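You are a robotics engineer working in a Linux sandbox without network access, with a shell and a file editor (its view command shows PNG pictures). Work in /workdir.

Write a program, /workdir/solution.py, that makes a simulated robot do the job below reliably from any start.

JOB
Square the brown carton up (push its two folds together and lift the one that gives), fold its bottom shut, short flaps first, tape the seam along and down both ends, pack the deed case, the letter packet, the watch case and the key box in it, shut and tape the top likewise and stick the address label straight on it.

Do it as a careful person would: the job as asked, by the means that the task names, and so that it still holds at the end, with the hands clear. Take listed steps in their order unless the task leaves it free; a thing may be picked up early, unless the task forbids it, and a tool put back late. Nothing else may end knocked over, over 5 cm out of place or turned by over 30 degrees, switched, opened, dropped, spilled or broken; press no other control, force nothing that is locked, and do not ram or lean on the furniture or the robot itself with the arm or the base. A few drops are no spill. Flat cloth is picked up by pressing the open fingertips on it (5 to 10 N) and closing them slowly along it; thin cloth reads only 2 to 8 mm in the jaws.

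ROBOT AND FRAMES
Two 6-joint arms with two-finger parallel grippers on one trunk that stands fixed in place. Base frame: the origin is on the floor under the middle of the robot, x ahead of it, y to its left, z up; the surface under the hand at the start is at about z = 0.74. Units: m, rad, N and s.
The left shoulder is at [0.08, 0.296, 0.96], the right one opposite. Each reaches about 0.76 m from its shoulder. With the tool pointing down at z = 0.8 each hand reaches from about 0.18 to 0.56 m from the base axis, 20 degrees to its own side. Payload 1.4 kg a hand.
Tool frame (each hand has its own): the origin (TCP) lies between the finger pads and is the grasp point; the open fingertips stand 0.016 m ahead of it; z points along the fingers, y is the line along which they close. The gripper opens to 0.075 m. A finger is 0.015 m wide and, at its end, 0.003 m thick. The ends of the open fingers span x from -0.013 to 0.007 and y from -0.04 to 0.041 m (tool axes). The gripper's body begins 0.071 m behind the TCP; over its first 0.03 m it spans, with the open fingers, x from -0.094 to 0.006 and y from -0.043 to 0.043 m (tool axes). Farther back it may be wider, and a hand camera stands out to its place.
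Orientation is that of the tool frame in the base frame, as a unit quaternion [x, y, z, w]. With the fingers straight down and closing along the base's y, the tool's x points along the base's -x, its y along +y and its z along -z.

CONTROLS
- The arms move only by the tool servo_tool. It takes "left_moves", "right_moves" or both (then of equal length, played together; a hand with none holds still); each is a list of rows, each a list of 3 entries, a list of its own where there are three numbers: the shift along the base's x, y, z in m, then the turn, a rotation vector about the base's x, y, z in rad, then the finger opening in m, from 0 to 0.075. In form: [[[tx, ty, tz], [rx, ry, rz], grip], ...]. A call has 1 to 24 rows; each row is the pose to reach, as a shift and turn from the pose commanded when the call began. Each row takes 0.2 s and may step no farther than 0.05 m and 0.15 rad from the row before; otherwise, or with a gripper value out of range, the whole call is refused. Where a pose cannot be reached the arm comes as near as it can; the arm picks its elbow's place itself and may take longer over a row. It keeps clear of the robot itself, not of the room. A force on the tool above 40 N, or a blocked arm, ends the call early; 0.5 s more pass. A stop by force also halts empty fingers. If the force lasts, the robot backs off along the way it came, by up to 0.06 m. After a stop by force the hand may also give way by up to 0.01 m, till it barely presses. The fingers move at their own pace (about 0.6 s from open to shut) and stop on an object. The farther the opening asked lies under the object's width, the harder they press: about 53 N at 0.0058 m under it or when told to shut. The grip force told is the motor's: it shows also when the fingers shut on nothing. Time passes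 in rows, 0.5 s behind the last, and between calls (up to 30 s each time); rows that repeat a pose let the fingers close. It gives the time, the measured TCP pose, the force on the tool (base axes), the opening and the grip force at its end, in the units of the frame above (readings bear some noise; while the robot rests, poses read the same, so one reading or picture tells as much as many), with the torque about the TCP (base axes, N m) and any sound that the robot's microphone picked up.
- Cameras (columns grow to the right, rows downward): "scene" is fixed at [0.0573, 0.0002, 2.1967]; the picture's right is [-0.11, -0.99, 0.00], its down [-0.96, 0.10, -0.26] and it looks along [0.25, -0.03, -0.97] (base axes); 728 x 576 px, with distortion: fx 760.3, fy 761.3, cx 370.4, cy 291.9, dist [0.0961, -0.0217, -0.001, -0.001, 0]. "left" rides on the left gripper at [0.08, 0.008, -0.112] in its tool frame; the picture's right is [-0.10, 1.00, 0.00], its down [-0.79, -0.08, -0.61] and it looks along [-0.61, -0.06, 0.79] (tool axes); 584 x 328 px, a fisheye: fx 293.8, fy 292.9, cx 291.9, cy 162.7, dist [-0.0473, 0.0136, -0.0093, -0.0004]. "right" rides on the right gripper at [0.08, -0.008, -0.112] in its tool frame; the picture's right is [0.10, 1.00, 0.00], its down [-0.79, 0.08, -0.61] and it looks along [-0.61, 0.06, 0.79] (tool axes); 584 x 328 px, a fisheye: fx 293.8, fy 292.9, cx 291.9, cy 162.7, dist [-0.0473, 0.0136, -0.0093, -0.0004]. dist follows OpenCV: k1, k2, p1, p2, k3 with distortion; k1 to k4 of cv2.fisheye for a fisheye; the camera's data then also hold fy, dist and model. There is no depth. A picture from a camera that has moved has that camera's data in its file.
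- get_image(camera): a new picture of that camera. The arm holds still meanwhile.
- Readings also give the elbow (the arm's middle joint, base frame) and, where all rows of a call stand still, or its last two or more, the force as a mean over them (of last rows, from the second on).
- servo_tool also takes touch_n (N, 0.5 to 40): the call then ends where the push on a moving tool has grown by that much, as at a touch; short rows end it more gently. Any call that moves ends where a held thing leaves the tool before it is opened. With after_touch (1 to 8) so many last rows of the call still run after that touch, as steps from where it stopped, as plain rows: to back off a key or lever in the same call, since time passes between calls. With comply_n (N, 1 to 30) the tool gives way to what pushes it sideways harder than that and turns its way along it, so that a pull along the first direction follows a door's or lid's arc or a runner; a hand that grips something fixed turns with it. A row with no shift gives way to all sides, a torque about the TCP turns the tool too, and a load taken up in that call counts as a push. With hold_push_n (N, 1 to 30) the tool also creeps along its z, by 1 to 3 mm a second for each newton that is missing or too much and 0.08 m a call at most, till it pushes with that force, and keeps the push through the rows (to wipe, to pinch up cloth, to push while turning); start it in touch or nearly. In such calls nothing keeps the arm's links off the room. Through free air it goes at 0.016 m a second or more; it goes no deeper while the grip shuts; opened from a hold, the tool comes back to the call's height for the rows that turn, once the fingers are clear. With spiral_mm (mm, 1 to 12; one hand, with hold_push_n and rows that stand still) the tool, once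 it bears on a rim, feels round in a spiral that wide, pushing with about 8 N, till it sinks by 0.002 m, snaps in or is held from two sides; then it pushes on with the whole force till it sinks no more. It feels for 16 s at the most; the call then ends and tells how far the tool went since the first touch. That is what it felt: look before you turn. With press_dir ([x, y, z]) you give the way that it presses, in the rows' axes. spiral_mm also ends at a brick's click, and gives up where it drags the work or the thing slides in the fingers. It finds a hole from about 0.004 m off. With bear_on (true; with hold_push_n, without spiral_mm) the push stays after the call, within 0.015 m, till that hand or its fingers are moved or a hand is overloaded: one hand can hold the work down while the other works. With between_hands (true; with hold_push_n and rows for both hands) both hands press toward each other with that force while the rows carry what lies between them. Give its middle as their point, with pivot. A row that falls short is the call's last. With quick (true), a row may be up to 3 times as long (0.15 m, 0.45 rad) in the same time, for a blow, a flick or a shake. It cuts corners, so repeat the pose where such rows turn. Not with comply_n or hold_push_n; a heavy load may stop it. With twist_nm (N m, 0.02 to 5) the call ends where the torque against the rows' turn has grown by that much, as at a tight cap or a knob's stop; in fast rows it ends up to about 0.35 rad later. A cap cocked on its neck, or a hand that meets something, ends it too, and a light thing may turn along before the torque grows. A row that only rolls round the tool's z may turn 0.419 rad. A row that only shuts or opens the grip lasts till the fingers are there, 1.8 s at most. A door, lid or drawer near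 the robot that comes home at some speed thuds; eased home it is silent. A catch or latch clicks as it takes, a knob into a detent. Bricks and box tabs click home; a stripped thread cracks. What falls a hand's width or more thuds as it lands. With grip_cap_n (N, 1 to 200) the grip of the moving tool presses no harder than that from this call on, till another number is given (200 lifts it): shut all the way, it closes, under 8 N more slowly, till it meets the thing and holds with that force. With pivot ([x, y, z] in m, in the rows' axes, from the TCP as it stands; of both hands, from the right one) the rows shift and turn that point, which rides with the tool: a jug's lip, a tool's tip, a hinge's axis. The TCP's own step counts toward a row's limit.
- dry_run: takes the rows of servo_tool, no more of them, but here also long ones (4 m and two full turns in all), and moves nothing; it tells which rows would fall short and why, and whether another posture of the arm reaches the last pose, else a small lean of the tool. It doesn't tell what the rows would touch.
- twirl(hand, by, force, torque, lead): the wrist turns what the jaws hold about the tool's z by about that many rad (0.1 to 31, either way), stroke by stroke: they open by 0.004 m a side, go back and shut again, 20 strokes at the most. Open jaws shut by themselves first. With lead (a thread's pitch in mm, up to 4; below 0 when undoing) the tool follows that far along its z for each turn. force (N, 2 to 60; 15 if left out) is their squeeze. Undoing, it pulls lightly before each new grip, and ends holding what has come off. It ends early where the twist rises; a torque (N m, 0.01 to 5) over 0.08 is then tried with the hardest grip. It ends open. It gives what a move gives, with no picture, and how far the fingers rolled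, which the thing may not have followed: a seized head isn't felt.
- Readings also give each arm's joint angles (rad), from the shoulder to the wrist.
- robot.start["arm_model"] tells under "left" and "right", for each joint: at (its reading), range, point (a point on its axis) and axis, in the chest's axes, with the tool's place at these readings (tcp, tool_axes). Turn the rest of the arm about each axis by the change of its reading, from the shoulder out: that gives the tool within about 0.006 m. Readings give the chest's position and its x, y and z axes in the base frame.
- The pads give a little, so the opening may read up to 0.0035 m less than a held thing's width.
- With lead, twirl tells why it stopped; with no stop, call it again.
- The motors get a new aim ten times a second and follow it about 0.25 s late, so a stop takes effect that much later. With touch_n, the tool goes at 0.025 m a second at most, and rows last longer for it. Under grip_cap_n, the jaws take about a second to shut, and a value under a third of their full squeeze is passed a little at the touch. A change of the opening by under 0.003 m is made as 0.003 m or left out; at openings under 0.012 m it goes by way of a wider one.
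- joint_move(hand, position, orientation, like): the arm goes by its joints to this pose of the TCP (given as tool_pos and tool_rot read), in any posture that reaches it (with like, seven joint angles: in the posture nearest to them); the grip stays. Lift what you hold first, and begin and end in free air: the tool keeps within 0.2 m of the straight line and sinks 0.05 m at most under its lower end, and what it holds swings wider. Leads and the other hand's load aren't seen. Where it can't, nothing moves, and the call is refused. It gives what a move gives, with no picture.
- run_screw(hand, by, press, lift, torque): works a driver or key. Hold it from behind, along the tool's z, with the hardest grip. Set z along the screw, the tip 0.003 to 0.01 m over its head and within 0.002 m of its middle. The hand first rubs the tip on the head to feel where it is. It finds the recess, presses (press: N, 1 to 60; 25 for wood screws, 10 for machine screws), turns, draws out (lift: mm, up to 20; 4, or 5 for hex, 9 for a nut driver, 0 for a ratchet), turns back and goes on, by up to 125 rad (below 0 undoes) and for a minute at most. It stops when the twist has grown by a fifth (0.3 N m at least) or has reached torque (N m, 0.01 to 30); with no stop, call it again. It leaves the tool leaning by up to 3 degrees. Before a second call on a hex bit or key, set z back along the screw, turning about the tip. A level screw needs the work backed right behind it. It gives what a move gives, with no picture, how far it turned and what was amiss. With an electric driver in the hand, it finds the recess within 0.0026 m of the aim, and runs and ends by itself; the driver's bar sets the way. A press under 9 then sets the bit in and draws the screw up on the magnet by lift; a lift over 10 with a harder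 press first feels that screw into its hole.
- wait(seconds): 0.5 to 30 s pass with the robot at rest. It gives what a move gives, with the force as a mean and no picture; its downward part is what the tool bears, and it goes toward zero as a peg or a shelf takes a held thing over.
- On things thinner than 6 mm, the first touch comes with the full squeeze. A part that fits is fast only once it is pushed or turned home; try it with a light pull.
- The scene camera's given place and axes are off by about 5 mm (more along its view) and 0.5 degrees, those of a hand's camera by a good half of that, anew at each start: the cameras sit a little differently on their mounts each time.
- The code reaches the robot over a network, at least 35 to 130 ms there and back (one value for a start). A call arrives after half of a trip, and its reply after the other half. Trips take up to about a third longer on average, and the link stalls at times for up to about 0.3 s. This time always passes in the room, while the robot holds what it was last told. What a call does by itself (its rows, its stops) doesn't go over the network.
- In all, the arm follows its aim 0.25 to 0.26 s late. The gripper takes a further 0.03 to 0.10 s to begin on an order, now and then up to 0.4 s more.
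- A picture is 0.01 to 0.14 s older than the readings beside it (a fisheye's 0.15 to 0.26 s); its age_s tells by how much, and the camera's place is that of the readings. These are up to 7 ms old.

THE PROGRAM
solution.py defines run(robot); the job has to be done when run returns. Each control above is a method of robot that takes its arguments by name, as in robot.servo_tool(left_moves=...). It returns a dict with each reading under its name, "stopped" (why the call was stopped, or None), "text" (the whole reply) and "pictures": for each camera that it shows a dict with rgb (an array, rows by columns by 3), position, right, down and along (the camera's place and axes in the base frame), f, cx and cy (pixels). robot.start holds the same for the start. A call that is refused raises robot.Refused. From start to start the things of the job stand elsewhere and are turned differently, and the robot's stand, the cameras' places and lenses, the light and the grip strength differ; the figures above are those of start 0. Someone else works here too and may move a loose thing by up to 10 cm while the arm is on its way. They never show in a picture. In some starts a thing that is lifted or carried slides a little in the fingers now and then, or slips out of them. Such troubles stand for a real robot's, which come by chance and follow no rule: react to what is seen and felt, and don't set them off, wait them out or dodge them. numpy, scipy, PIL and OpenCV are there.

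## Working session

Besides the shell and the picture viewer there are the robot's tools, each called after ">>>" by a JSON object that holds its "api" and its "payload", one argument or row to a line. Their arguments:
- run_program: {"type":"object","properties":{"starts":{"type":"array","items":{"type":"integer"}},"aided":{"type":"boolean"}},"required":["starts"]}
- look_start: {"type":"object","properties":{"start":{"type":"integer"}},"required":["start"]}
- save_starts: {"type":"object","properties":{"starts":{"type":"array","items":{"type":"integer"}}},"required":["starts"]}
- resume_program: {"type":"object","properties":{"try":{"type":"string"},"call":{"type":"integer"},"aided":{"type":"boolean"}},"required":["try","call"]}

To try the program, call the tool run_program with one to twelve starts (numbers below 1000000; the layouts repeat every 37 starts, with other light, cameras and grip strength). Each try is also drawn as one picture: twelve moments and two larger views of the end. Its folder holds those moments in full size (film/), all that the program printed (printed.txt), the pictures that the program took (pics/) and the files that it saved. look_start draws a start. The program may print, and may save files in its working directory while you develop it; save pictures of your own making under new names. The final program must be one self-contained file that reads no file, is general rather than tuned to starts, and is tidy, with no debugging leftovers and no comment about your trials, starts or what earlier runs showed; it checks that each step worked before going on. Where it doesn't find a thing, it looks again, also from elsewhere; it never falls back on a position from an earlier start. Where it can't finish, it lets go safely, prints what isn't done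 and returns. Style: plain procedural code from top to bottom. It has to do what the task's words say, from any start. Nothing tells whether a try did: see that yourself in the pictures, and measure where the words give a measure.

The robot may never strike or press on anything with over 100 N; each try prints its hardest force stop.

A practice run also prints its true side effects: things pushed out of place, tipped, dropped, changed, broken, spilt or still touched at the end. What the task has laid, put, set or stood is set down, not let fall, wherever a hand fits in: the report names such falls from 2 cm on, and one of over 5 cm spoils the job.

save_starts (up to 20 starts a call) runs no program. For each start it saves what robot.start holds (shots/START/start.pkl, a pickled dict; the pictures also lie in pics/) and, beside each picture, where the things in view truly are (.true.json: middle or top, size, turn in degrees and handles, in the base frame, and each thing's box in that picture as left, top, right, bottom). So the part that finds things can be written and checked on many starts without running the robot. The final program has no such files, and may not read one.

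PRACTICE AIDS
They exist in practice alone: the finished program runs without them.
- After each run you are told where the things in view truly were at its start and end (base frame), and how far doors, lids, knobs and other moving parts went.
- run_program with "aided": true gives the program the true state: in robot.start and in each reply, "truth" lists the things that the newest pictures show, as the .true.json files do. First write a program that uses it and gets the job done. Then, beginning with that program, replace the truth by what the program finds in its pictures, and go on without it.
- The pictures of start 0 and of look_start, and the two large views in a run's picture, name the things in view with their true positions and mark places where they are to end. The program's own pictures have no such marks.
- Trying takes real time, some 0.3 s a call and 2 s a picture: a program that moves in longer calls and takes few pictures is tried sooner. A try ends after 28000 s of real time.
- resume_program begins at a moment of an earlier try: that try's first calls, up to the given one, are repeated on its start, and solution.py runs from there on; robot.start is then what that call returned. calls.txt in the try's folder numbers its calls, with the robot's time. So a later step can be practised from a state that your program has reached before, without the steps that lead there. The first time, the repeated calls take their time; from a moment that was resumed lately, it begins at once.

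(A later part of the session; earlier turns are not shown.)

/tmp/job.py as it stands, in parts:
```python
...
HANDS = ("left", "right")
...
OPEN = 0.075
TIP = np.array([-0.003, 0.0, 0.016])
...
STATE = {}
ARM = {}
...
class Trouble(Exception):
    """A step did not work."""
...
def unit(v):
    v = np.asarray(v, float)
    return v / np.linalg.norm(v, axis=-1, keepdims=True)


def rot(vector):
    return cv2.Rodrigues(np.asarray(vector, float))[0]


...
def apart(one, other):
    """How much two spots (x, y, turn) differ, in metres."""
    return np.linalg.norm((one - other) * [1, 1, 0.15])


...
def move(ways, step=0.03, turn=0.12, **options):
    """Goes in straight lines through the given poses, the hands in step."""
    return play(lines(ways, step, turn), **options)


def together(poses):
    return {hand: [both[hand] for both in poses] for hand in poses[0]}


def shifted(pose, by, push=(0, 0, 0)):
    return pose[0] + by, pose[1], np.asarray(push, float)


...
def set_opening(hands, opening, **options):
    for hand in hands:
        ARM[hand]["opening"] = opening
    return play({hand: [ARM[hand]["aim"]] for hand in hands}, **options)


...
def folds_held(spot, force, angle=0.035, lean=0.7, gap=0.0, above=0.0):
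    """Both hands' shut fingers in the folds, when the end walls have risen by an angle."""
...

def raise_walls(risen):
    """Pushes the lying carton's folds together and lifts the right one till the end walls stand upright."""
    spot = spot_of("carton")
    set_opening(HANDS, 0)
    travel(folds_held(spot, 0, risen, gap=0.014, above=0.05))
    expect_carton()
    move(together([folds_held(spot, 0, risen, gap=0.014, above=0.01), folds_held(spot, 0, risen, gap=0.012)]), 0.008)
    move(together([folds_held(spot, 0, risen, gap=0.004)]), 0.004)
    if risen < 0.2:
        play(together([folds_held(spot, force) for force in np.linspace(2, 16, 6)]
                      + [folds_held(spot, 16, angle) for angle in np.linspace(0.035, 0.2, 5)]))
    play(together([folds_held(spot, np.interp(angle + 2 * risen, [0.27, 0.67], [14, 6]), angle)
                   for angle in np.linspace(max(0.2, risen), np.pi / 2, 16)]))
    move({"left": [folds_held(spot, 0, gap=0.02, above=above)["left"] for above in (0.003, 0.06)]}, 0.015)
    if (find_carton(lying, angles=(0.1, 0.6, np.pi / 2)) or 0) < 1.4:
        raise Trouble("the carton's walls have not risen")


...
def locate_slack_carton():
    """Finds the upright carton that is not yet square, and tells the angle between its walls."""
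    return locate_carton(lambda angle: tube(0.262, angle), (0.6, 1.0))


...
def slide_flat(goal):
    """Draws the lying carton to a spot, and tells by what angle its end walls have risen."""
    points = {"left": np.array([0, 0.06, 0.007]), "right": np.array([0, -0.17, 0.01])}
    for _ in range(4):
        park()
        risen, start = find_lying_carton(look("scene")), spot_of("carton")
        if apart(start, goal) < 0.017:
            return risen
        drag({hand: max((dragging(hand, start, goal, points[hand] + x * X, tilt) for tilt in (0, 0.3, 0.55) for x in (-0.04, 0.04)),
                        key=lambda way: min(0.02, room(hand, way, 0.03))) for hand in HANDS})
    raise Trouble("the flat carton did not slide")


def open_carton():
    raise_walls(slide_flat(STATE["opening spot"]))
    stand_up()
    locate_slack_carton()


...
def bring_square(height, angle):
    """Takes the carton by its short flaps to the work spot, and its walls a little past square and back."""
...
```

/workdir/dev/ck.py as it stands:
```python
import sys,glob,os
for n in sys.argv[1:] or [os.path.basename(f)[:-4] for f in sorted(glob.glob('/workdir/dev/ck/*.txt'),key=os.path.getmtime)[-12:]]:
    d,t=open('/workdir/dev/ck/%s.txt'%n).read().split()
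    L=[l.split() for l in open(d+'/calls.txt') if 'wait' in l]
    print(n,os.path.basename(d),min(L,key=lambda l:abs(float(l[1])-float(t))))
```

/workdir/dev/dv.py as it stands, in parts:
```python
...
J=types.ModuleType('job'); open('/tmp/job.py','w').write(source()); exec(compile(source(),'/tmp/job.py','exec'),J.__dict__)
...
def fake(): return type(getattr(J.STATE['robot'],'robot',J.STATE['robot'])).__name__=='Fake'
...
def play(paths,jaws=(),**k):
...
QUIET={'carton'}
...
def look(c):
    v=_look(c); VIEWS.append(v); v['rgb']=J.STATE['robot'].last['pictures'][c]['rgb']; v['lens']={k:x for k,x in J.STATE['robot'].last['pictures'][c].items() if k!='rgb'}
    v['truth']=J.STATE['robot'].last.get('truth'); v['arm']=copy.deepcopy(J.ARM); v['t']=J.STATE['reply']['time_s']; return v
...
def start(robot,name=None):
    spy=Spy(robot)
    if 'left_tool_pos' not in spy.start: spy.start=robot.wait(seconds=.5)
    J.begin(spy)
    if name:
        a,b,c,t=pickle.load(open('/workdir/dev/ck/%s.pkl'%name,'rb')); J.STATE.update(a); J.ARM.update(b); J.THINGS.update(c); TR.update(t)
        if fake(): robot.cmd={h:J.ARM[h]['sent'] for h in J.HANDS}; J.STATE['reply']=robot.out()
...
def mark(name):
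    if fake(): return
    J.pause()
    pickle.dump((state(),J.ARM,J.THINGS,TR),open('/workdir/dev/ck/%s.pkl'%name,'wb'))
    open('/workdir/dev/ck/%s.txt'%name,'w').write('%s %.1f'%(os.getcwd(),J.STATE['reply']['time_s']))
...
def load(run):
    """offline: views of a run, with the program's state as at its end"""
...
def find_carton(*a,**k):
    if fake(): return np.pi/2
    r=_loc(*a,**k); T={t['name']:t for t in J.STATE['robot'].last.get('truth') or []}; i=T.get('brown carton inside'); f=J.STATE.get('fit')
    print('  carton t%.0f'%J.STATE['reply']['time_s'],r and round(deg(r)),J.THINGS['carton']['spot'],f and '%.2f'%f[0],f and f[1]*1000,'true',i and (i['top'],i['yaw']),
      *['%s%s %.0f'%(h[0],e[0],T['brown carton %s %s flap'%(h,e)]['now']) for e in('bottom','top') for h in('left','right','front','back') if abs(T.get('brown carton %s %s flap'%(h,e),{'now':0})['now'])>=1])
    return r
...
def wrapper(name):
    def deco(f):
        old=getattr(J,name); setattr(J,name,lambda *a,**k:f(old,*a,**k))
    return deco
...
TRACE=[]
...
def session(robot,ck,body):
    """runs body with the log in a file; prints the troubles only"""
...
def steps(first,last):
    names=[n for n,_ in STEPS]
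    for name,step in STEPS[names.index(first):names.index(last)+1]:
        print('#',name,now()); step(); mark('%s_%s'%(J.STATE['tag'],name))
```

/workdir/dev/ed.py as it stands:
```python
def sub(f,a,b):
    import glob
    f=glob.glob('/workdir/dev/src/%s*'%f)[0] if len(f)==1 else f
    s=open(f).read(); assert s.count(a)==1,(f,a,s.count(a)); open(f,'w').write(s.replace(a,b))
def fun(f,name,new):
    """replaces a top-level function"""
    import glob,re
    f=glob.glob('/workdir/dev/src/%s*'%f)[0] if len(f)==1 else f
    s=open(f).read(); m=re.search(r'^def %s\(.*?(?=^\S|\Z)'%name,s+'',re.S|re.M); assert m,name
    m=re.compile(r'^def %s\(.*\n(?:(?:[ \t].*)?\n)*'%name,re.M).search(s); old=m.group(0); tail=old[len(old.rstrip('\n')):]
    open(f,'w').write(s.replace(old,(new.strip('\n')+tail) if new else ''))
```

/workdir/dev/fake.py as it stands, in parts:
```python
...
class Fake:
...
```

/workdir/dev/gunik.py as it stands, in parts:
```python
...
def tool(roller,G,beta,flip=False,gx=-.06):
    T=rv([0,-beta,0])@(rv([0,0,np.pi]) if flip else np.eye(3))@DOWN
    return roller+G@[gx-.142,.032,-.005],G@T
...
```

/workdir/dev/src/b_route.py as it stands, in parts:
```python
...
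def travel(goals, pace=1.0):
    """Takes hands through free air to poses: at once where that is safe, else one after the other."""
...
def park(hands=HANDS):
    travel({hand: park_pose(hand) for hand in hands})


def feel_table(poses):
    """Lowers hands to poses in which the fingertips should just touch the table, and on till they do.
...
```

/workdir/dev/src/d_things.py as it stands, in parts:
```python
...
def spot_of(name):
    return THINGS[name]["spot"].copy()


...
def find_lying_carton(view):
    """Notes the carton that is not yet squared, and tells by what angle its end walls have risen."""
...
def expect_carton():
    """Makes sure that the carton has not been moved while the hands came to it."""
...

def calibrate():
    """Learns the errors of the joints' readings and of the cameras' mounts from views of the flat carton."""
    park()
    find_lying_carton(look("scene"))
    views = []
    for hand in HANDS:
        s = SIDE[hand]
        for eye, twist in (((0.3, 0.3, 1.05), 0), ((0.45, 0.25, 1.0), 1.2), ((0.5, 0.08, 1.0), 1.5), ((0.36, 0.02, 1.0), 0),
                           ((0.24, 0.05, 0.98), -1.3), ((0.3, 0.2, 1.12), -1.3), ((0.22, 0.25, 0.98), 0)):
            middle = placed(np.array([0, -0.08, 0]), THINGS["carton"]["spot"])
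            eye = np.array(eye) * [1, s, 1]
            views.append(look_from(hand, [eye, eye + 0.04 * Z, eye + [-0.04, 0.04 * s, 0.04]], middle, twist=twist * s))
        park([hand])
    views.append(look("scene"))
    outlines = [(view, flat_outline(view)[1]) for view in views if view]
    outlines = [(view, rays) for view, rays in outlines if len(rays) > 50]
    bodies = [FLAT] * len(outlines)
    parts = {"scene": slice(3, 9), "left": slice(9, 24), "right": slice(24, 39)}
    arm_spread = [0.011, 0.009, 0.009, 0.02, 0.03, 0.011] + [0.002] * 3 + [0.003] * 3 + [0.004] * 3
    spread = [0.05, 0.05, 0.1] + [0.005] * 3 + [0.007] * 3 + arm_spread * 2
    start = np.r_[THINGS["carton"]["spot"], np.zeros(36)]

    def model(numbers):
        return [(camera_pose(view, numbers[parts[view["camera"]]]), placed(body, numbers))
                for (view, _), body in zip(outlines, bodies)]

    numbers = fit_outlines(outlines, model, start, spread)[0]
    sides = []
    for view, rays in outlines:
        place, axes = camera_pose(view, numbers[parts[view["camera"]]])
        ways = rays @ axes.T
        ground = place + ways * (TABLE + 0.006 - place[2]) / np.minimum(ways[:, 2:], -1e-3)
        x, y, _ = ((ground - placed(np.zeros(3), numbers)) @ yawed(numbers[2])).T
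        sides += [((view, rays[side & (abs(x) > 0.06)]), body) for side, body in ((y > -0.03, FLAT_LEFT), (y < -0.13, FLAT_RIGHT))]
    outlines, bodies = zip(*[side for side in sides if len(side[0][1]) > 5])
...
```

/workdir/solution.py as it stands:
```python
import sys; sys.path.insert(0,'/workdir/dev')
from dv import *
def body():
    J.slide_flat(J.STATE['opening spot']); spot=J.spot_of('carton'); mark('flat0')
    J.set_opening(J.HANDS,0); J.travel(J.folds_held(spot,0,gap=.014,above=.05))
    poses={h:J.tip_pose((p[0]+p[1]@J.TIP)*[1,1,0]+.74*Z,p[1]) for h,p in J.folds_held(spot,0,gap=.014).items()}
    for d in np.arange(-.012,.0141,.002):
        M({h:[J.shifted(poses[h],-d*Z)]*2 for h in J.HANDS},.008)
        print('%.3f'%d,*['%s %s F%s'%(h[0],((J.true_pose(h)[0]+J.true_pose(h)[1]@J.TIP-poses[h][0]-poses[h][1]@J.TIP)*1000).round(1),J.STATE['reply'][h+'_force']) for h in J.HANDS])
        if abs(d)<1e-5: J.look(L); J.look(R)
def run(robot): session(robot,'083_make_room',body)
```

>>> {"api": "resume_program", "payload": {
  "try": "083_start0",
  "call": 86,
  "aided": true
}}

```text
start 0: the program ran to its end; ended at 172 s after 26 calls; force stops 0; side effects: none; picture: runs/084_start0/film.png
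truly, at the start (base frame, m): brown carton middle [0.411, 0.104, 0.742], turned -74.0 degrees; deed case middle [0.387, -0.517, 0.758], turned -169.0 degrees; brown carton inside top [0.368, 0.092, 0.823], turned -74.0 degrees; letter packet middle [0.272, 0.271, 0.752], turned -82.0 degrees; watch case middle [0.51, 0.415, 0.756], turned 96.0 degrees; key box middle [0.396, 0.359, 0.753], turned 18.0 degrees; address label middle [0.615, 0.321, 0.815], turned -112.0 degrees; brown carton back bottom flap middle [0.367, -0.075, 0.751], turned to 0.0 degrees (shut 90.0, open 0.0); brown carton front bottom flap middle [0.323, 0.079, 0.742], turned to 0.0 degrees (shut 90.0, open 0.0); brown carton left bottom flap middle [0.315, 0.118, 0.748], turned to 0.0 degrees (shut 90.0, open 0.0); brown carton back wall middle [0.454, -0.05, 0.751], turned to 178.0 degrees (shut 90.0, open 0.0); brown carton left wall middle [0.4, 0.142, 0.748], turned to 2.0 degrees (shut 90.0, open 0.0); brown carton left top flap middle [0.484, 0.166, 0.748], turned to 0.0 degrees (shut 90.0, open 0.0); brown carton front top flap middle [0.498, 0.129, 0.742], turned to 0.0 degrees (shut 90.0, open 0.0); brown carton back top flap middle [0.542, -0.025, 0.751], turned to 0.0 degrees (shut 90.0, open 0.0); red tape gun middle [0.458, -0.267, 0.769], turned 2.0 degrees
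truly, at the end (base frame, m): brown carton middle [0.43, 0.099, 0.742], turned -90.0 degrees; deed case middle [0.387, -0.517, 0.758], turned -169.0 degrees; brown carton inside top [0.385, 0.099, 0.823], turned -90.0 degrees; letter packet middle [0.284, 0.381, 0.752], turned -82.0 degrees; watch case middle [0.51, 0.415, 0.756], turned 96.0 degrees; key box middle [0.396, 0.359, 0.753], turned 18.0 degrees; address label middle [0.615, 0.321, 0.815], turned -112.0 degrees; brown carton left wall middle [0.43, 0.139, 0.748], turned to 2.0 degrees (shut 90.0, open 0.0); brown carton right wall middle [0.43, -0.101, 0.745], turned to 2.0 degrees (shut 90.0, open 0.0); brown carton left bottom flap middle [0.342, 0.139, 0.748], turned to 0.3 degrees (shut 90.0, open 0.0); brown carton right bottom flap middle [0.343, -0.101, 0.745], turned to -0.1 degrees (shut 90.0, open 0.0); brown carton left top flap middle [0.517, 0.139, 0.748], turned to 0.0 degrees (shut 90.0, open 0.0); brown carton back wall middle [0.43, -0.061, 0.751], turned to 178.0 degrees (shut 90.0, open 0.0); brown carton front bottom flap middle [0.338, 0.099, 0.742], turned to 0.0 degrees (shut 90.0, open 0.0); brown carton back bottom flap middle [0.339, -0.061, 0.751], turned to 0.4 degrees (shut 90.0, open 0.0); brown carton front top flap middle [0.521, 0.099, 0.742], turned to 0.0 degrees (shut 90.0, open 0.0)
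truly, parts that move: brown carton back bottom flap turns from 90 (shut) to 0 (open) degrees: 0 at the start, 0 to 0.4 on the way, 0.4 at the end; brown carton front bottom flap turns from 90 (shut) to 0 (open) degrees: 0 at the start, 0 to 0 on the way, 0 at the end; brown carton left bottom flap turns from 90 (shut) to 0 (open) degrees: 0 at the start, 0 to 0.3 on the way, 0.3 at the end; brown carton back wall turns from 90 (shut) to 0 (open) degrees: 178 at the start, 178 to 178 on the way, 178 at the end; brown carton left wall turns from 90 (shut) to 0 (open) degrees: 2 at the start, 2 to 2 on the way, 2 at the end; brown carton left top flap turns from 90 (shut) to 0 (open) degrees: 0 at the start, 0 to 0 on the way, 0 at the end; brown carton front top flap turns from 90 (shut) to 0 (open) degrees: 0 at the start, 0 to 0 on the way, 0 at the end; brown carton back top flap turns from 90 (shut) to 0 (open) degrees: 0 at the start, 0 to 0 on the way, 0 at the end
# END t172
```

```bash
cd /workdir && cat runs/084*/log.txt; python dev/sheet.py last left,right 2 1
```

```text
  lying t137 0.2 [0.409 0.099 0.262] true ([0.411, 0.104, 0.742], -74.0)
  lying t151 0.2 [ 0.429  0.095 -0.015] true ([0.43, 0.099, 0.742], -90.0)
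-0.012 l [ 0.3 -0.4 12.5] F[0.7, 0.2, 0.1] r [ 0.  -0.9 12.9] F[-0.8, 0.0, 0.5]
-0.010 l [ 0.8 -0.4 11.4] F[0.4, 0.1, 0.7] r [-0.3 -0.9  9.9] F[0.6, 0.9, -0.1]
-0.008 l [ 0.6 -0.4  8.7] F[0.3, 0.1, -0.3] r [-0.5 -0.2  8. ] F[-0.4, 0.1, -0.1]
-0.006 l [ 0.5 -0.5  6.8] F[-0.4, -0.7, 1.2] r [-0.2 -0.2  6.4] F[-0.7, -1.0, -0.2]
-0.004 l [-0.2 -0.4  4.5] F[0.9, -0.6, 0.6] r [-0.5 -0.1  3.8] F[-0.6, -0.2, 0.9]
-0.002 l [-0.3 -0.4  2. ] F[-1.1, 0.7, -0.1] r [-0.  -0.1  2.6] F[0.2, -0.3, -0.1]
0.000 l [-0.6 -0.4  0.6] F[0.0, 0.0, 0.9] r [-0.9  0.   0.6] F[-0.9, -1.7, 1.9]
0.002 l [ 0.  -0.4 -1.4] F[0.3, 0.0, 0.2] r [-0.9  0.7  0.7] F[-1.0, -2.5, 3.7]
0.004 l [-0.6 -0.4 -4.5] F[0.5, 0.3, 0.1] r [-0.9  0.2  0.1] F[-0.3, -3.0, 6.5]
   WARN {('r', 'table'): (-0.003, 0, 2)} run:11 body:8
0.006 l [-0.5 -0.8 -5.6] F[-1.3, 0.4, 4.0] r [-0.5  0.6 -0. ] F[-1.2, -5.1, 8.5]
   WARN {('l', 'table'): (-0.003, 0, 2), ('r', 'table'): (-0.005, 0, 2)} run:11 body:8
0.008 l [-0.4 -0.  -5.6] F[0.1, 0.9, 5.5] r [-0.4  0.7 -0. ] F[-0.3, -6.0, 10.7]
   WARN {('l', 'table'): (-0.005, 0, 2), ('r', 'table'): (-0.007, 0, 2)} run:11 body:8
0.010 l [-0.9 -1.3 -6.1] F[-0.6, 1.2, 7.6] r [-0.8  0.7 -0.5] F[-1.5, -7.1, 13.4]
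   WARN {('l', 'table'): (-0.007, 0, 2), ('r', 'table'): (-0.009, 0, 2)} run:11 body:8
0.012 l [-0.4 -2.  -6. ] F[-1.1, 0.7, 11.5] r [-0.7  0.8 -0.8] F[-1.0, -9.9, 16.9]
   WARN {('l', 'table'): (-0.009, 0, 2), ('r', 'table'): (-0.011, 0, 2)} run:11 body:8
0.014 l [-0.8 -2.  -6.7] F[-0.6, 2.3, 13.0] r [-0.4  1.2 -0.9] F[0.2, -10.7, 18.6]
# END t172
/workdir/runs/084_start0 2 (1168, 328)
```

View /workdir/v/a.png

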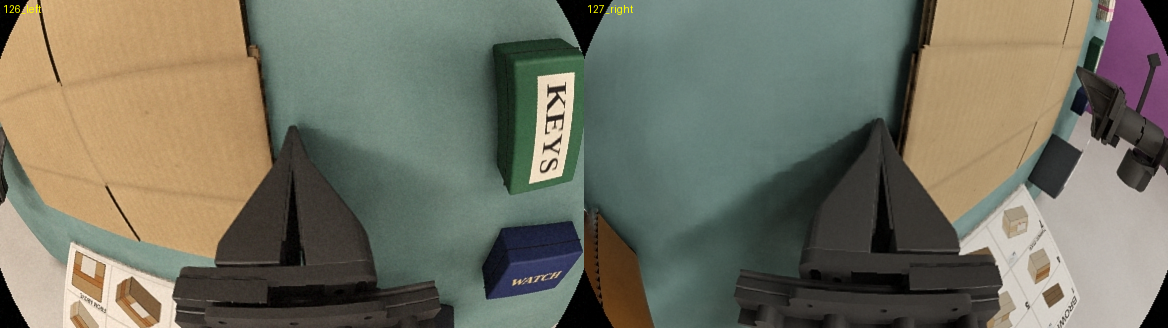

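```bash
cd /workdir && cat > /tmp/t.py <<'EOF'
import sys; sys.path.insert(0,'/workdir/dev')
from dv import *
import cv2,glob
from PIL import Image
ims=[]
runs=[os.path.basename(d) for d in sorted(glob.glob('/workdir/runs/*')) if os.path.exists(d+'/views.pkl') and len(glob.glob(d+'/pics/0[0-3]*left.png'))>5]
for run in runs:
  try: V,_=load(run)
  except Exception as e: print(run,'x'); continue
  for h in J.HANDS:
    vs=[v for v in V if v['camera']==h][:7]
    if len(vs)<5: continue
    light=np.max([v['colour'][...,2] for v in vs],0)
    cc=cv2.connectedComponents((light<-.5).astype(np.uint8))[1]; m=cc==cc[290,292]; m[:, :150]=0; m[:,434:]=0
    out=[]
    for sl in (slice(150,292),slice(292,434)):
        r,c=np.nonzero(m[:,sl]); k=r<=r.min()+1; out.append(vs[0]['rays'][:,sl][r[k],c[k]].mean(0))
    v=vs[0]; A=v['tool'][1].T@v['given'][1]; c=(v['given'][0]-v['tool'][0])@v['tool'][1]
    d=J.unit(np.array(out)@A.T); mt=J.ARM[h]['mount']; d2=J.unit(np.array(out)@(J.rot(mt[3:])@A).T); c2=c+mt[:3]
    print(run,h[0],c*1000,'nominal',((c+d*(.016-c[2])/d[:,2:])[:,:2]*1000).round(1).ravel(),'calibrated',((c2+d2*(.016-c2[2])/d2[:,2:])[:,:2]*1000).round(1).ravel(),(mt[:3]*1000).round(1))
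    if run.startswith('083'): ims.append(np.clip(light[80:240,150:434]*100+150,0,255).astype(np.uint8))
Image.fromarray(np.vstack([np.hstack(ims[i::2]) for i in (0,1)])).save('/workdir/v/a.png')
EOF
python /tmp/t.py
```

```text
083_start0 l [  79.889    8.359 -111.313] nominal [ 72.8 -22.9  66.9  37.4] calibrated [ 69.4 -22.6  63.9  38.1] [-3.4  0.6 -0.6]
083_start0 r [  80.232   -7.516 -111.712] nominal [-113.5  -51.  -160.9   49. ] calibrated [-115.5  -50.7 -161.8   47.5] [-5.7 -1.1  3. ]
083_start22 l [  79.782    8.573 -111.578] nominal [ 72.5 -22.9  66.5  37.5] calibrated [ 71.1 -22.5  65.4  37. ] [-1.2  0.4  1.9]
083_start22 r [  80.771   -7.381 -111.261] nominal [ 67.3 -36.5  73.4  23.8] calibrated [ 66.2 -37.9  72.5  22.6] [-0.3 -1.6 -0.4]
083_start36 l [  79.395    8.204 -111.125] nominal [ 72.2 -22.9  66.1  37.3] calibrated [ 73.9 -22.2  67.5  40.5] [ 2.2  2.  -5.4]
083_start36 r [  80.537   -7.589 -111.633] nominal [ 67.2 -36.6  73.1  23.9] calibrated [ 67.5 -40.2  73.7  21.8] [ 1.  -2.5 -3.1]
```

View /workdir/v/a.png

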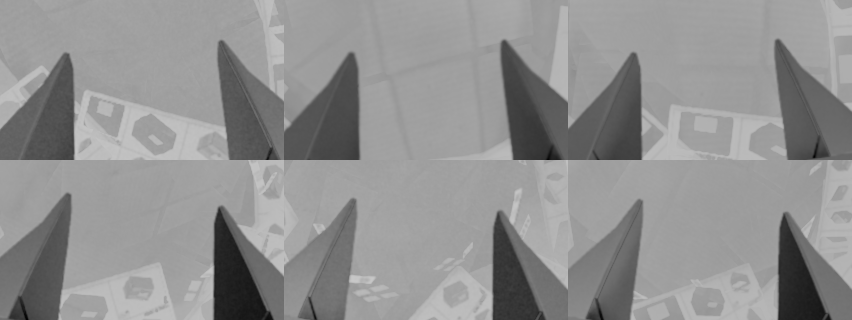

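```bash
cd /workdir && sed -i 's/cc=cv2.connectedComponents.*m\[:,434:\]=0/m=light<np.median(light[90:130,200:380])-.3; m[:95]=0; m[200:]=0/' /tmp/t.py && python /tmp/t.py
cat > /tmp/t2.py <<'EOF'
import sys; sys.path.insert(0,'/workdir/dev')
from dv import *
import cv2,glob,fake as F
from PIL import Image
ims=[]
for s in range(12):
    f=F.Fake(s); p=f.start['pictures']['left']; ims.append(cv2.resize(p['rgb'][100:180,190:400],None,fx=1.5,fy=1.5)); print(s,[round(p[k],1) for k in('f','cx','cy')],end=' ')
Image.fromarray(np.vstack([np.hstack(ims[i:i+4]) for i in (0,4,8)])).save('/workdir/v/a.png')
EOF
python /tmp/t2.py
```

```text
083_start0 l [  79.889    8.359 -111.313] nominal [  5.1 -38.7   5.2  41.6] calibrated [  1.3 -37.9   2.   42.7] [-3.4  0.6 -0.6]
083_start0 r [  80.232   -7.516 -111.712] nominal [  9.2 -38.1   9.3  40.7] calibrated [  4.8 -38.4   5.1  38.7] [-5.7 -1.1  3. ]
083_start22 l [  79.782    8.573 -111.578] nominal [  5.2 -38.3   4.7  41.1] calibrated [  4.6 -37.4   4.5  40.8] [-1.2  0.4  1.9]
083_start22 r [  80.771   -7.381 -111.261] nominal [  6.9 -36.8   7.3  38.7] calibrated [  5.4 -38.2   5.9  37.8] [-0.3 -1.6 -0.4]
083_start36 l [  79.395    8.204 -111.125] nominal [  5.3 -39.3   5.5  35.3] calibrated [  4.1 -39.5   4.2  38.3] [ 2.2  2.  -5.4]
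083_start36 r [  80.537   -7.589 -111.633] nominal [  6.1 -36.1   5.7  39.9] calibrated [  4.7 -39.4   4.7  38.4] [ 1.  -2.5 -3.1]
0 [293.8, 291.9, 162.7] 1 [293.8, 291.9, 162.7] 2 [293.8, 291.9, 162.7] 3 [293.8, 291.9, 162.7] 4 [293.8, 291.9, 162.7] 5 [293.8, 291.9, 162.7] 6 [293.8, 291.9, 162.7] 7 [293.8, 291.9, 162.7] 8 [293.8, 291.9, 162.7] 9 [293.8, 291.9, 162.7] 10 [293.8, 291.9, 162.7] 11 [293.8, 291.9, 162.7] 
```

```bash
cd /workdir && cat > /tmp/e.py <<'EOF'
import sys; sys.path.insert(0,'/workdir/dev')
from ed import *
sub('d','''def calibrate():''','''def mount_by_fingers(views):
    """How far a hand's camera sits off its given place, by where the open fingertips show in all its views."""
    corners = np.array([[0.0048, -0.0387, 0.016], [0.0048, 0.0387, 0.016]])
    light = np.max([view["colour"][..., 2] for view in views], axis=0)
    tool, (place, axes) = views[0]["tool"], views[0]["given"]
    eye, rays = (place - tool[0]) @ tool[1], views[0]["rays"] @ (axes.T @ tool[1])
    points, seen = eye + rays * (TIP[2] - eye[2]) / np.maximum(rays[..., 2:], 0.01), []
    for corner in corners:
        window = (abs(points - corner) < 0.018).all(-1)
        finger = points[window & (light < np.percentile(light[window], 60) - 0.3)]
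        if len(finger) < 20:
            raise Trouble("the fingers do not show")
        seen.append(finger[finger[:, 0] > finger[:, 0].max() - 0.0012].mean(0))
    return corners.mean(0) - eye - (np.mean(seen, axis=0) - eye) * np.ptp(corners[:, 1]) / (seen[1] - seen[0])[1]


def calibrate():''')
sub('d','''    park()
    find_lying_carton(look("scene"))
    views = []''','''    set_opening(HANDS, OPEN)
    park()
    find_lying_carton(look("scene"))
    views = []''')
sub('d','[0.002] * 3 + [0.003] * 3 + [0.004] * 3','[0.002] * 3 + [0.0007] * 3 + [0.004] * 3')
sub('d','''np.zeros(36)]
''','''np.zeros(36)]
    for hand in HANDS:
        own = [view for view in views if view and view["camera"] == hand]
        if len(own) < 5:
            raise Trouble("there is no room to view the carton")
        start[parts[hand]][9:12] = mount_by_fingers(own)
''')
fun('e','raise_walls','''
def raise_walls():
    """Pushes the lying carton's folds together and lifts the right one till the end walls stand upright."""
    spot = spot_of("carton")
    set_opening(HANDS, 0)
    travel(folds_held(spot, 0, gap=0.016, above=0.05))
    expect_carton()
    risen = find_carton(lying, ("scene", "right"), angles=(0.035, 0.3, 0.6))
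    risen = risen if risen and risen > 0.08 else 0.035
    move(together([folds_held(spot, 0, gap=0.016, above=0.012)]), 0.012)
    feel_table({hand: shifted(pose, -0.0015 * Z) for hand, pose in folds_held(spot, 0, gap=0.016).items()})
    move(together([folds_held(spot, 0, risen, gap=gap) for gap in (0.016, 0.004)]), 0.006)
    angles = np.r_[[risen] * 6, np.linspace(risen, risen + 0.165, 5)[1:], np.linspace(risen + 0.165, np.pi / 2, 16)[1:]]
    forces = np.interp(angles + 2 * risen, [0.27, 0.36, 0.67], [16, 12, 6]) * np.minimum(1, np.arange(1, 26) / 6)
    play(together([folds_held(spot, force, angle) for force, angle in zip(forces, angles)]))
    move({"left": [folds_held(spot, 0, gap=0.02, above=above)["left"] for above in (0.003, 0.06)]}, 0.015)
    if (find_carton(lying, angles=(0.1, 0.6, np.pi / 2)) or 0) < 1.4:
        raise Trouble("the carton's walls have not risen")
''')
sub('e','''"""Draws the lying carton to a spot, and tells by what angle its end walls have risen."""''','''"""Draws the lying carton to a spot."""''')
sub('e','''        if apart(start, goal) < 0.017:
            return risen''','''        if apart(start, goal) < (0.017 if risen < 0.3 else 0.04):
            return''')
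sub('e','''    raise_walls(slide_flat(STATE["opening spot"]))''','''    slide_flat(STATE["opening spot"])
    raise_walls()''')
EOF
python /tmp/e.py
cat >> dev/dv.py <<'EOF'
@wrapper('feel_table')
def _(old,poses):
    if fake(): return
    a={h:J.ARM[h]['shift'][2] for h in poses}; QUIET.add('table'); t=TRACE[:]; TRACE.clear(); old(poses); TRACE.extend(t); QUIET.discard('table'); print('  felt',*['%s %.1f'%(h[0],(J.ARM[h]['shift'][2]-a[h])*1000) for h in poses])
@wrapper('mount_by_fingers')
def _(old,v):
    r=old(v); print('  mount',(r*1000).round(1)); return r
EOF
cat > /tmp/t.py <<'EOF'
import sys; sys.path.insert(0,'/workdir/dev')
from dv import *
for run in ('083_start0','083_start22','083_start36'):
  V,_=load(run)
  for h in J.HANDS: J.mount_by_fingers([v for v in V if v['camera']==h][:7]); print(J.ARM[h]['mount'][:3]*1000)
EOF
python /tmp/t.py
cat > solution.py <<'EOF'
import sys; sys.path.insert(0,'/workdir/dev')
from dv import *
def body():
    steps('look_round','make_room'); TRACE.append(1); J.open_carton(); J.bring_square(.182,J.locate_slack_carton()); mark(J.STATE['tag']+'_square_up'); TRACE.clear(); steps('bottom','return_gun')
def run(robot): session(robot,None,body)
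EOF
```

```text
  mount [-3.  -1.4  4.7]
[-3.385  0.605 -0.633]
  mount [-5.6 -1.3  2.4]
[-5.66  -1.102  2.982]
  mount [-2.1 -1.3  3.5]
[-1.22   0.366  1.946]
  mount [-0.7 -1.3 -2.4]
[-0.285 -1.571 -0.436]
  mount [ 2.2  2.6 -4.6]
[ 2.202  2.004 -5.416]
  mount [ 0.4 -2.4 -2.3]
[ 0.972 -2.534 -3.068]
```

>>> {"api": "run_program", "payload": {
  "starts": [36,0,22],
  "aided": true
}}

```text
start 36: the program ran to its end; ended at 163 s after 111 calls; force stops 0; side effects: cp carton right is still touched; cp carton left is still touched; picture: runs/085_start36/film.png
truly, at the start (base frame, m): deed case middle [0.474, -0.37, 0.758], turned -39.0 degrees; brown carton inside top [0.39, 0.174, 0.823], turned -100.0 degrees; letter packet middle [0.293, 0.429, 0.752], turned -104.0 degrees; watch case middle [0.303, 0.592, 0.756], turned 78.0 degrees; key box middle [0.4, 0.414, 0.753], turned -67.0 degrees; address label middle [0.579, 0.429, 0.815], turned -61.0 degrees; brown carton back bottom flap middle [0.315, 0.026, 0.751], turned to 0.0 degrees (shut 90.0, open 0.0); brown carton right bottom flap middle [0.312, -0.015, 0.745], turned to -0.0 degrees (shut 90.0, open 0.0); brown carton back wall middle [0.405, 0.009, 0.751], turned to 178.0 degrees (shut 90.0, open 0.0); brown carton front bottom flap middle [0.344, 0.183, 0.742], turned to 0.0 degrees (shut 90.0, open 0.0); brown carton left bottom flap middle [0.355, 0.222, 0.748], turned to 0.0 degrees (shut 90.0, open 0.0); brown carton back top flap middle [0.495, -0.007, 0.751], turned to 0.0 degrees (shut 90.0, open 0.0); brown carton left wall middle [0.441, 0.206, 0.748], turned to 2.0 degrees (shut 90.0, open 0.0); brown carton front top flap middle [0.524, 0.15, 0.742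], turned to 0.0 degrees (shut 90.0, open 0.0); brown carton left top flap middle [0.527, 0.19, 0.748], turned to 0.0 degrees (shut 90.0, open 0.0); red tape gun middle [0.508, -0.207, 0.769], turned -5.0 degrees
truly, at the end (base frame, m): deed case middle [0.474, -0.37, 0.758], turned -39.0 degrees; brown carton inside top [0.385, 0.219, 0.893], turned -92.0 degrees; letter packet middle [0.293, 0.429, 0.752], turned -104.0 degrees; watch case middle [0.303, 0.592, 0.756], turned 78.0 degrees; key box middle [0.4, 0.414, 0.753], turned -67.0 degrees; address label middle [0.579, 0.429, 0.815], turned -61.0 degrees; brown carton left wall middle [0.43, 0.245, 0.812], turned to 2.1 degrees (shut 90.0, open 0.0); brown carton right wall middle [0.423, 0.007, 0.85], turned to 2.1 degrees (shut 90.0, open 0.0); brown carton left bottom flap middle [0.343, 0.247, 0.812], turned to 0.1 degrees (shut 90.0, open 0.0); brown carton left top flap middle [0.518, 0.242, 0.811], turned to 0.0 degrees (shut 90.0, open 0.0); brown carton right bottom flap middle [0.336, 0.01, 0.85], turned to -0.0 degrees (shut 90.0, open 0.0); brown carton back wall middle [0.425, 0.048, 0.849], turned to 177.9 degrees (shut 90.0, open 0.0); brown carton front bottom flap middle [0.338, 0.207, 0.813], turned to 0.1 degrees (shut 90.0, open 0.0); brown carton front top flap middle [0.52, 0.201, 0.812], turned to 0.0 degrees (shut 90.0, open 0.0); brown carton back top flap middle [0.516, 0.046, 0.849], turned to 0.0 degrees (shut 90.0, open 0.0); brown carton back bottom flap middle [0.333, 0.051, 0.85], turned to 0.4 degrees (shut 90.0, open 0.0)
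truly, parts that move: brown carton back bottom flap turns from 90 (shut) to 0 (open) degrees: 0 at the start, 0 to 0.4 on the way, 0.4 at the end; brown carton right bottom flap turns from 90 (shut) to 0 (open) degrees: -0 at the start, -0 to -0 on the way, -0 at the end; brown carton back wall turns from 90 (shut) to 0 (open) degrees: 178 at the start, 177.9 to 178 on the way, 177.9 at the end; brown carton front bottom flap turns from 90 (shut) to 0 (open) degrees: 0 at the start, 0 to 0.1 on the way, 0.1 at the end; brown carton left bottom flap turns from 90 (shut) to 0 (open) degrees: 0 at the start, 0 to 0.2 on the way, 0.1 at the end; brown carton back top flap turns from 90 (shut) to 0 (open) degrees: 0 at the start, 0 to 0 on the way, 0 at the end; brown carton left wall turns from 90 (shut) to 0 (open) degrees: 2 at the start, 2 to 2.1 on the way, 2.1 at the end; brown carton front top flap turns from 90 (shut) to 0 (open) degrees: 0 at the start, 0 to 0 on the way, 0 at the end
FAILED t163 Trouble("the carton's walls have not risen") body:4 open_carton:1098 raise_walls:1028

start 0: the program ran to its end; ended at 125 s after 95 calls; force stops 0; side effects: none; picture: runs/085_start0/film.png
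truly, at the start (base frame, m): brown carton middle [0.411, 0.104, 0.742], turned -74.0 degrees; deed case middle [0.387, -0.517, 0.758], turned -169.0 degrees; brown carton inside top [0.368, 0.092, 0.823], turned -74.0 degrees; letter packet middle [0.272, 0.271, 0.752], turned -82.0 degrees; watch case middle [0.51, 0.415, 0.756], turned 96.0 degrees; key box middle [0.396, 0.359, 0.753], turned 18.0 degrees; address label middle [0.615, 0.321, 0.815], turned -112.0 degrees; brown carton back bottom flap middle [0.367, -0.075, 0.751], turned to 0.0 degrees (shut 90.0, open 0.0); brown carton front bottom flap middle [0.323, 0.079, 0.742], turned to 0.0 degrees (shut 90.0, open 0.0); brown carton left bottom flap middle [0.315, 0.118, 0.748], turned to 0.0 degrees (shut 90.0, open 0.0); brown carton back wall middle [0.454, -0.05, 0.751], turned to 178.0 degrees (shut 90.0, open 0.0); brown carton left wall middle [0.4, 0.142, 0.748], turned to 2.0 degrees (shut 90.0, open 0.0); brown carton left top flap middle [0.484, 0.166, 0.748], turned to 0.0 degrees (shut 90.0, open 0.0); brown carton front top flap middle [0.498, 0.129, 0.742], turned to 0.0 degrees (shut 90.0, open 0.0); brown carton back top flap middle [0.542, -0.025, 0.751], turned to 0.0 degrees (shut 90.0, open 0.0); red tape gun middle [0.458, -0.267, 0.769], turned 2.0 degrees
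truly, at the end (base frame, m): brown carton middle [0.411, 0.104, 0.742], turned -74.0 degrees; deed case middle [0.387, -0.517, 0.758], turned -169.0 degrees; brown carton inside top [0.368, 0.092, 0.823], turned -74.0 degrees; letter packet middle [0.272, 0.271, 0.752], turned -82.0 degrees; watch case middle [0.51, 0.415, 0.756], turned 96.0 degrees; key box middle [0.396, 0.359, 0.753], turned 18.0 degrees; address label middle [0.615, 0.321, 0.815], turned -112.0 degrees; brown carton left bottom flap middle [0.315, 0.118, 0.748], turned to 0.0 degrees (shut 90.0, open 0.0); brown carton left wall middle [0.4, 0.142, 0.748], turned to 2.0 degrees (shut 90.0, open 0.0); brown carton front bottom flap middle [0.323, 0.079, 0.742], turned to 0.0 degrees (shut 90.0, open 0.0); brown carton left top flap middle [0.484, 0.166, 0.748], turned to 0.0 degrees (shut 90.0, open 0.0); brown carton front top flap middle [0.498, 0.129, 0.742], turned to 0.0 degrees (shut 90.0, open 0.0); label feeder middle [0.639, 0.311, 0.777], turned -112.0 degrees; brown carton back bottom flap middle [0.367, -0.075, 0.751], turned to 0.0 degrees (shut 90.0, open 0.0); brown carton back wall middle [0.454, -0.05, 0.751], turned to 178.0 degrees (shut 90.0, open 0.0)
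truly, parts that move: brown carton back bottom flap turns from 90 (shut) to 0 (open) degrees: 0 at the start, 0 to 0 on the way, 0 at the end; brown carton front bottom flap turns from 90 (shut) to 0 (open) degrees: 0 at the start, 0 to 0 on the way, 0 at the end; brown carton left bottom flap turns from 90 (shut) to 0 (open) degrees: 0 at the start, 0 to 0 on the way, 0 at the end; brown carton back wall turns from 90 (shut) to 0 (open) degrees: 178 at the start, 178 to 178 on the way, 178 at the end; brown carton left wall turns from 90 (shut) to 0 (open) degrees: 2 at the start, 2 to 2 on the way, 2 at the end; brown carton left top flap turns from 90 (shut) to 0 (open) degrees: 0 at the start, 0 to 0 on the way, 0 at the end; brown carton front top flap turns from 90 (shut) to 0 (open) degrees: 0 at the start, 0 to 0 on the way, 0 at the end; brown carton back top flap turns from 90 (shut) to 0 (open) degrees: 0 at the start, 0 to 0 on the way, 0 at the end
  !! t94 <lambda> the letter packet is gone put_aside:1645 take_good:1570 expect:896
  !! t104 <lambda> the letter packet is gone put_aside:1645 take_good:1570 expect:896
  !! t114 <lambda> the letter packet is gone put_aside:1645 take_good:1570 expect:896
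  !! t124 <lambda> the letter packet is gone put_aside:1645 take_good:1570 expect:896
FAILED t124 Trouble('the letter packet is gone') body:4 steps:248 make_room:1839 put_aside:1645 take_good:1570 expect:896

start 22: the program ran to its end; ended at 166 s after 106 calls; force stops 0; side effects: cp carton right is still touched; cp carton left is still touched; picture: runs/085_start22/film.png
truly, at the start (base frame, m): deed case middle [0.419, -0.409, 0.758], turned -120.0 degrees; brown carton inside top [0.309, 0.209, 0.823], turned -75.0 degrees; letter packet middle [0.258, 0.456, 0.752], turned -100.0 degrees; watch case middle [0.403, 0.448, 0.756], turned 68.0 degrees; key box middle [0.563, 0.284, 0.753], turned 96.0 degrees; address label middle [0.506, 0.457, 0.815], turned -98.0 degrees; brown carton back bottom flap middle [0.306, 0.042, 0.751], turned to 0.0 degrees (shut 90.0, open 0.0); brown carton back wall middle [0.394, 0.066, 0.751], turned to 178.0 degrees (shut 90.0, open 0.0); brown carton front bottom flap middle [0.264, 0.196, 0.742], turned to 0.0 degrees (shut 90.0, open 0.0); brown carton left bottom flap middle [0.257, 0.236, 0.748], turned to 0.0 degrees (shut 90.0, open 0.0); brown carton left wall middle [0.341, 0.259, 0.748], turned to 2.0 degrees (shut 90.0, open 0.0); brown carton back top flap middle [0.483, 0.091, 0.751], turned to 0.0 degrees (shut 90.0, open 0.0); brown carton left top flap middle [0.425, 0.282, 0.748], turned to 0.0 degrees (shut 90.0, open 0.0); brown carton front top flap middle [0.44, 0.245, 0.742], turned to 0.0 degrees (shut 90.0, open 0.0); red tape gun middle [0.392, -0.187, 0.769], turned -7.0 degrees; label feeder middle [0.532, 0.453, 0.777], turned -98.0 degrees
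truly, at the end (base frame, m): brown carton middle [0.411, 0.193, 0.812], turned -91.0 degrees; deed case middle [0.419, -0.409, 0.758], turned -120.0 degrees; brown carton inside top [0.367, 0.208, 0.892], turned -91.0 degrees; letter packet middle [0.258, 0.456, 0.752], turned -100.0 degrees; watch case middle [0.403, 0.448, 0.756], turned 68.0 degrees; key box middle [0.566, 0.285, 0.753], turned 92.0 degrees; address label middle [0.506, 0.457, 0.815], turned -98.0 degrees; brown carton left wall middle [0.412, 0.234, 0.811], turned to 2.0 degrees (shut 90.0, open 0.0); brown carton right wall middle [0.409, -0.003, 0.85], turned to 2.0 degrees (shut 90.0, open 0.0); brown carton left bottom flap middle [0.324, 0.235, 0.811], turned to 0.0 degrees (shut 90.0, open 0.0); brown carton left top flap middle [0.499, 0.233, 0.811], turned to 0.0 degrees (shut 90.0, open 0.0); brown carton right bottom flap middle [0.321, -0.002, 0.85], turned to -0.1 degrees (shut 90.0, open 0.0); brown carton back wall middle [0.409, 0.038, 0.85], turned to 178.0 degrees (shut 90.0, open 0.0); brown carton front bottom flap middle [0.32, 0.194, 0.812], turned to 0.0 degrees (shut 90.0, open 0.0); brown carton front top flap middle [0.503, 0.192, 0.812], turned to -0.0 degrees (shut 90.0, open 0.0); brown carton back bottom flap middle [0.318, 0.039, 0.849], turned to 0.4 degrees (shut 90.0, open 0.0)
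truly, parts that move: brown carton back bottom flap turns from 90 (shut) to 0 (open) degrees: 0 at the start, 0 to 0.4 on the way, 0.4 at the end; brown carton back wall turns from 90 (shut) to 0 (open) degrees: 178 at the start, 178 to 178 on the way, 178 at the end; brown carton front bottom flap turns from 90 (shut) to 0 (open) degrees: 0 at the start, 0 to 0 on the way, 0 at the end; brown carton left bottom flap turns from 90 (shut) to 0 (open) degrees: 0 at the start, 0 to 0 on the way, 0 at the end; brown carton left wall turns from 90 (shut) to 0 (open) degrees: 2 at the start, 2 to 2.1 on the way, 2 at the end; brown carton back top flap turns from 90 (shut) to 0 (open) degrees: 0 at the start, 0 to 0 on the way, 0 at the end; brown carton left top flap turns from 90 (shut) to 0 (open) degrees: 0 at the start, 0 to 0 on the way, 0 at the end; brown carton front top flap turns from 90 (shut) to 0 (open) degrees: 0 at the start, 0 to 0 on the way, -0 at the end
FAILED t166 Trouble("the carton's walls have not risen") body:4 open_carton:1098 raise_walls:1028
```

```bash
cd /workdir && for s in 36 22; do tail -n 16 runs/085_start$s/log.txt | cut -c1-190; done; python dev/ck.py | tail -6; grep -n "def folds_held" -A12 dev/*.py /tmp/*.py 2>/dev/null | grep -v job.py | head -5; ls dev dev/old* 2>/dev/null | head -80 | tr '\n' ' '
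```

```text
   > drag:1079 travel:383 l[-2 -4 -1] w0.030 r[ 4  4 -4] w0.030 t129 [0.1, -0.3, -0.1] [-1.7, -1.2, -0.1] a [2.0] l[0.441, 0.206, 0.748] r[0.398, -0.031, 0.745]
   > slide_flat:1091 drag:1080 l[ 0  0 -2] w0.030 r[-1 -1  0] w0.030 t134 [0.6, 0.5, -0.7] [1.0, 0.9, -0.2] a [2.0] l[0.429, 0.153, 0.748] r[0.428, -0.087, 0.745]
   > park:391 travel:383 l[ 1 -1  2] w0.030 r[ 0 -4  0] w0.030 t139 [0.1, -0.5, -0.3] [-0.2, 0.9, 0.3] a []
  lying t139 0.035 [0.433 0.112 0.002] true None
   > raise_walls:1015 set_opening:302 l[ 1 -1  2] w0.000 r[ 0 -3  0] w0.000 t140 [-0.2, -0.2, 0.4] [-0.7, -0.4, -0.2] a []
   > raise_walls:1016 travel:383 l[-2 -1  2] w0.000 r[-2  1 -1] w0.000 t144 [-0.4, 0.4, -0.2] [0.6, -0.2, 0.5] a [2.0] l[0.429, 0.153, 0.748] r[0.428, -0.087, 0.745]
  carton t144 90 [ 0.433  0.112 -0.002] 0.99 [  0.509   0.729   3.693 200.   ] true ([0.385, 0.113, 0.823], -90.0)
  carton t144 2 [0.433 0.111 0.   ] 0.95 [0.472 0.891 3.499 4.171] true ([0.385, 0.113, 0.823], -90.0)
   > open_carton:1098 raise_walls:1020 l[ 1 -1  1] w0.000 r[ 0 -1  0] w0.000 t146 [0.8, -0.2, 0.5] [-1.7, -0.2, 0.2] a [2.0] l[0.429, 0.153, 0.748] r[0.428, -0.087, 0.745]
  felt l 2.1 r 6.9
   > open_carton:1098 raise_walls:1022 l[ 1  5 -1] w0.000 r[-1  0  0] w0.000 t154 [0.7, 4.1, 3.0] [0.3, 0.1, 0.6] a [2.0] l[0.429, 0.153, 0.748] r[0.428, -0.087, 0.745]
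   > open_carton:1098 raise_walls:1025 l[ 0 57 -1] w0.000 r[ -8 -71 -35] w0.000 t161 [2.3, 21.0, 12.3] [-1.5, -28.4, 7.7] a [2.1] l[0.427, 0.222, 0.772] r[0.423, -0.009, 0.839]
   > open_carton:1098 raise_walls:1026 l[ 3 62 -9] w0.000 t163 [-0.1, 24.1, -4.5] [-1.4, -23.4, 3.7] a [2.1] l[0.43, 0.245, 0.812] r[0.424, 0.008, 0.851]
  carton t163 None [0.433 0.111 0.   ] 0.65 [ 0.685  4.415  7.108 25.705] true ([0.385, 0.22, 0.893], -92.0)
FAILED t163 Trouble("the carton's walls have not risen") body:4 open_carton:1098 raise_walls:1028
end I [0.385, 0.219, 0.893] | lewa 2 | riwa 2
   > drag:1079 travel:383 l[ 0  2 -1] w0.030 r[ 0 -1  1] w0.030 t131 [0.4, -0.4, 0.3] [-1.3, -2.0, -0.4] a [2.0] l[0.341, 0.259, 0.748] r[0.405, 0.028, 0.745]
   > slide_flat:1091 drag:1080 l[ 1  1 -1] w0.030 r[-2  0 -1] w0.030 t138 [1.6, -1.7, -0.7] [-1.6, 0.4, -0.7] a [2.0] l[0.41, 0.141, 0.748] r[0.412, -0.099, 0.745]
   > park:391 travel:383 l[1 0 1] w0.030 r[ 0 -1  0] w0.030 t142 [0.9, 0.7, 0.8] [0.2, -0.9, 1.0] a []
  lying t142 0.035 [0.419 0.107 0.018] true ([0.411, 0.101, 0.742], -90.0)
   > raise_walls:1015 set_opening:302 l[1 0 0] w0.000 r[-1 -1  0] w0.000 t144 [-0.4, 0.3, -0.6] [0.6, -0.4, -0.3] a []
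   > raise_walls:1016 travel:383 l[-1  0  0] w0.000 r[-2 -1  0] w0.000 t148 [-0.6, 0.9, 0.8] [-0.2, 0.0, 0.4] a [2.0] l[0.41, 0.141, 0.748] r[0.412, -0.099, 0.745]
  carton t148 90 [0.419 0.107 0.019] 0.95 [  0.759   0.769   4.945 200.   ] true ([0.366, 0.1, 0.823], -90.0)
  carton t148 3 [0.417 0.105 0.01 ] 0.89 [0.65  0.799 4.213 4.415] true ([0.366, 0.1, 0.823], -90.0)
   > open_carton:1098 raise_walls:1020 l[-1  0  1] w0.000 r[-1 -1  1] w0.000 t150 [0.3, 0.5, -0.6] [-0.4, -0.4, 0.8] a [2.0] l[0.41, 0.141, 0.748] r[0.412, -0.099, 0.745]
  felt l 3.4 r 6.9
   > open_carton:1098 raise_walls:1022 l[-1  7 -1] w0.000 r[-2  0  0] w0.000 t157 [-0.9, 0.2, 1.3] [0.6, -1.1, -0.1] a [2.0] l[0.41, 0.141, 0.748] r[0.412, -0.099, 0.745]
   > open_carton:1098 raise_walls:1025 l[-1 56  0] w0.000 r[ -6 -69 -36] w0.000 t164 [-1.7, 20.6, 11.9] [-1.3, -27.0, 7.6] a [2.1] l[0.408, 0.211, 0.771] r[0.409, -0.02, 0.837]
   > open_carton:1098 raise_walls:1026 l[ 2 60 -9] w0.000 t166 [0.9, 22.5, -5.5] [-0.9, -23.9, 2.5] a [2.0] l[0.412, 0.234, 0.811] r[0.409, -0.003, 0.85]
  carton t166 None [0.417 0.105 0.01 ] 0.55 [ 0.901  5.865  9.279 27.045] true ([0.367, 0.208, 0.892], -91.0)
FAILED t166 Trouble("the carton's walls have not risen") body:4 open_carton:1098 raise_walls:1028
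end C [0.411, 0.193, 0.812] yaw -91.0 tilt 10 | I [0.367, 0.208, 0.892] | lewa 2 | riwa 2
flat0 084_start0 ['94', '152.4', 's', 'wait']
085_0_look_round 085_start0 ['54', '80.9', 's', 'wait']
085_36_look_round 085_start36 ['54', '85.1', 's', 'wait']
085_22_look_round 085_start22 ['54', '93.9', 's', 'wait']
085_36_make_room 085_start36 ['75', '120.0', 's', 'wait']
085_22_make_room 085_start22 ['70', '119.9', 's', 'wait']
dev: __pycache__ aim.py body.py calfit.py calglob.py calglob2.py cam.py ck ck.py dv.py ed.py fake.py gunik.py kin.py layouts.py lib.py margins.py orient.py plan.py plans.py reach.py seq_clamp.py sheet.py src t1.py t2.py t3.py t4.py t5.py t6.py w.sh whole.py world.py worlds.pkl 
```

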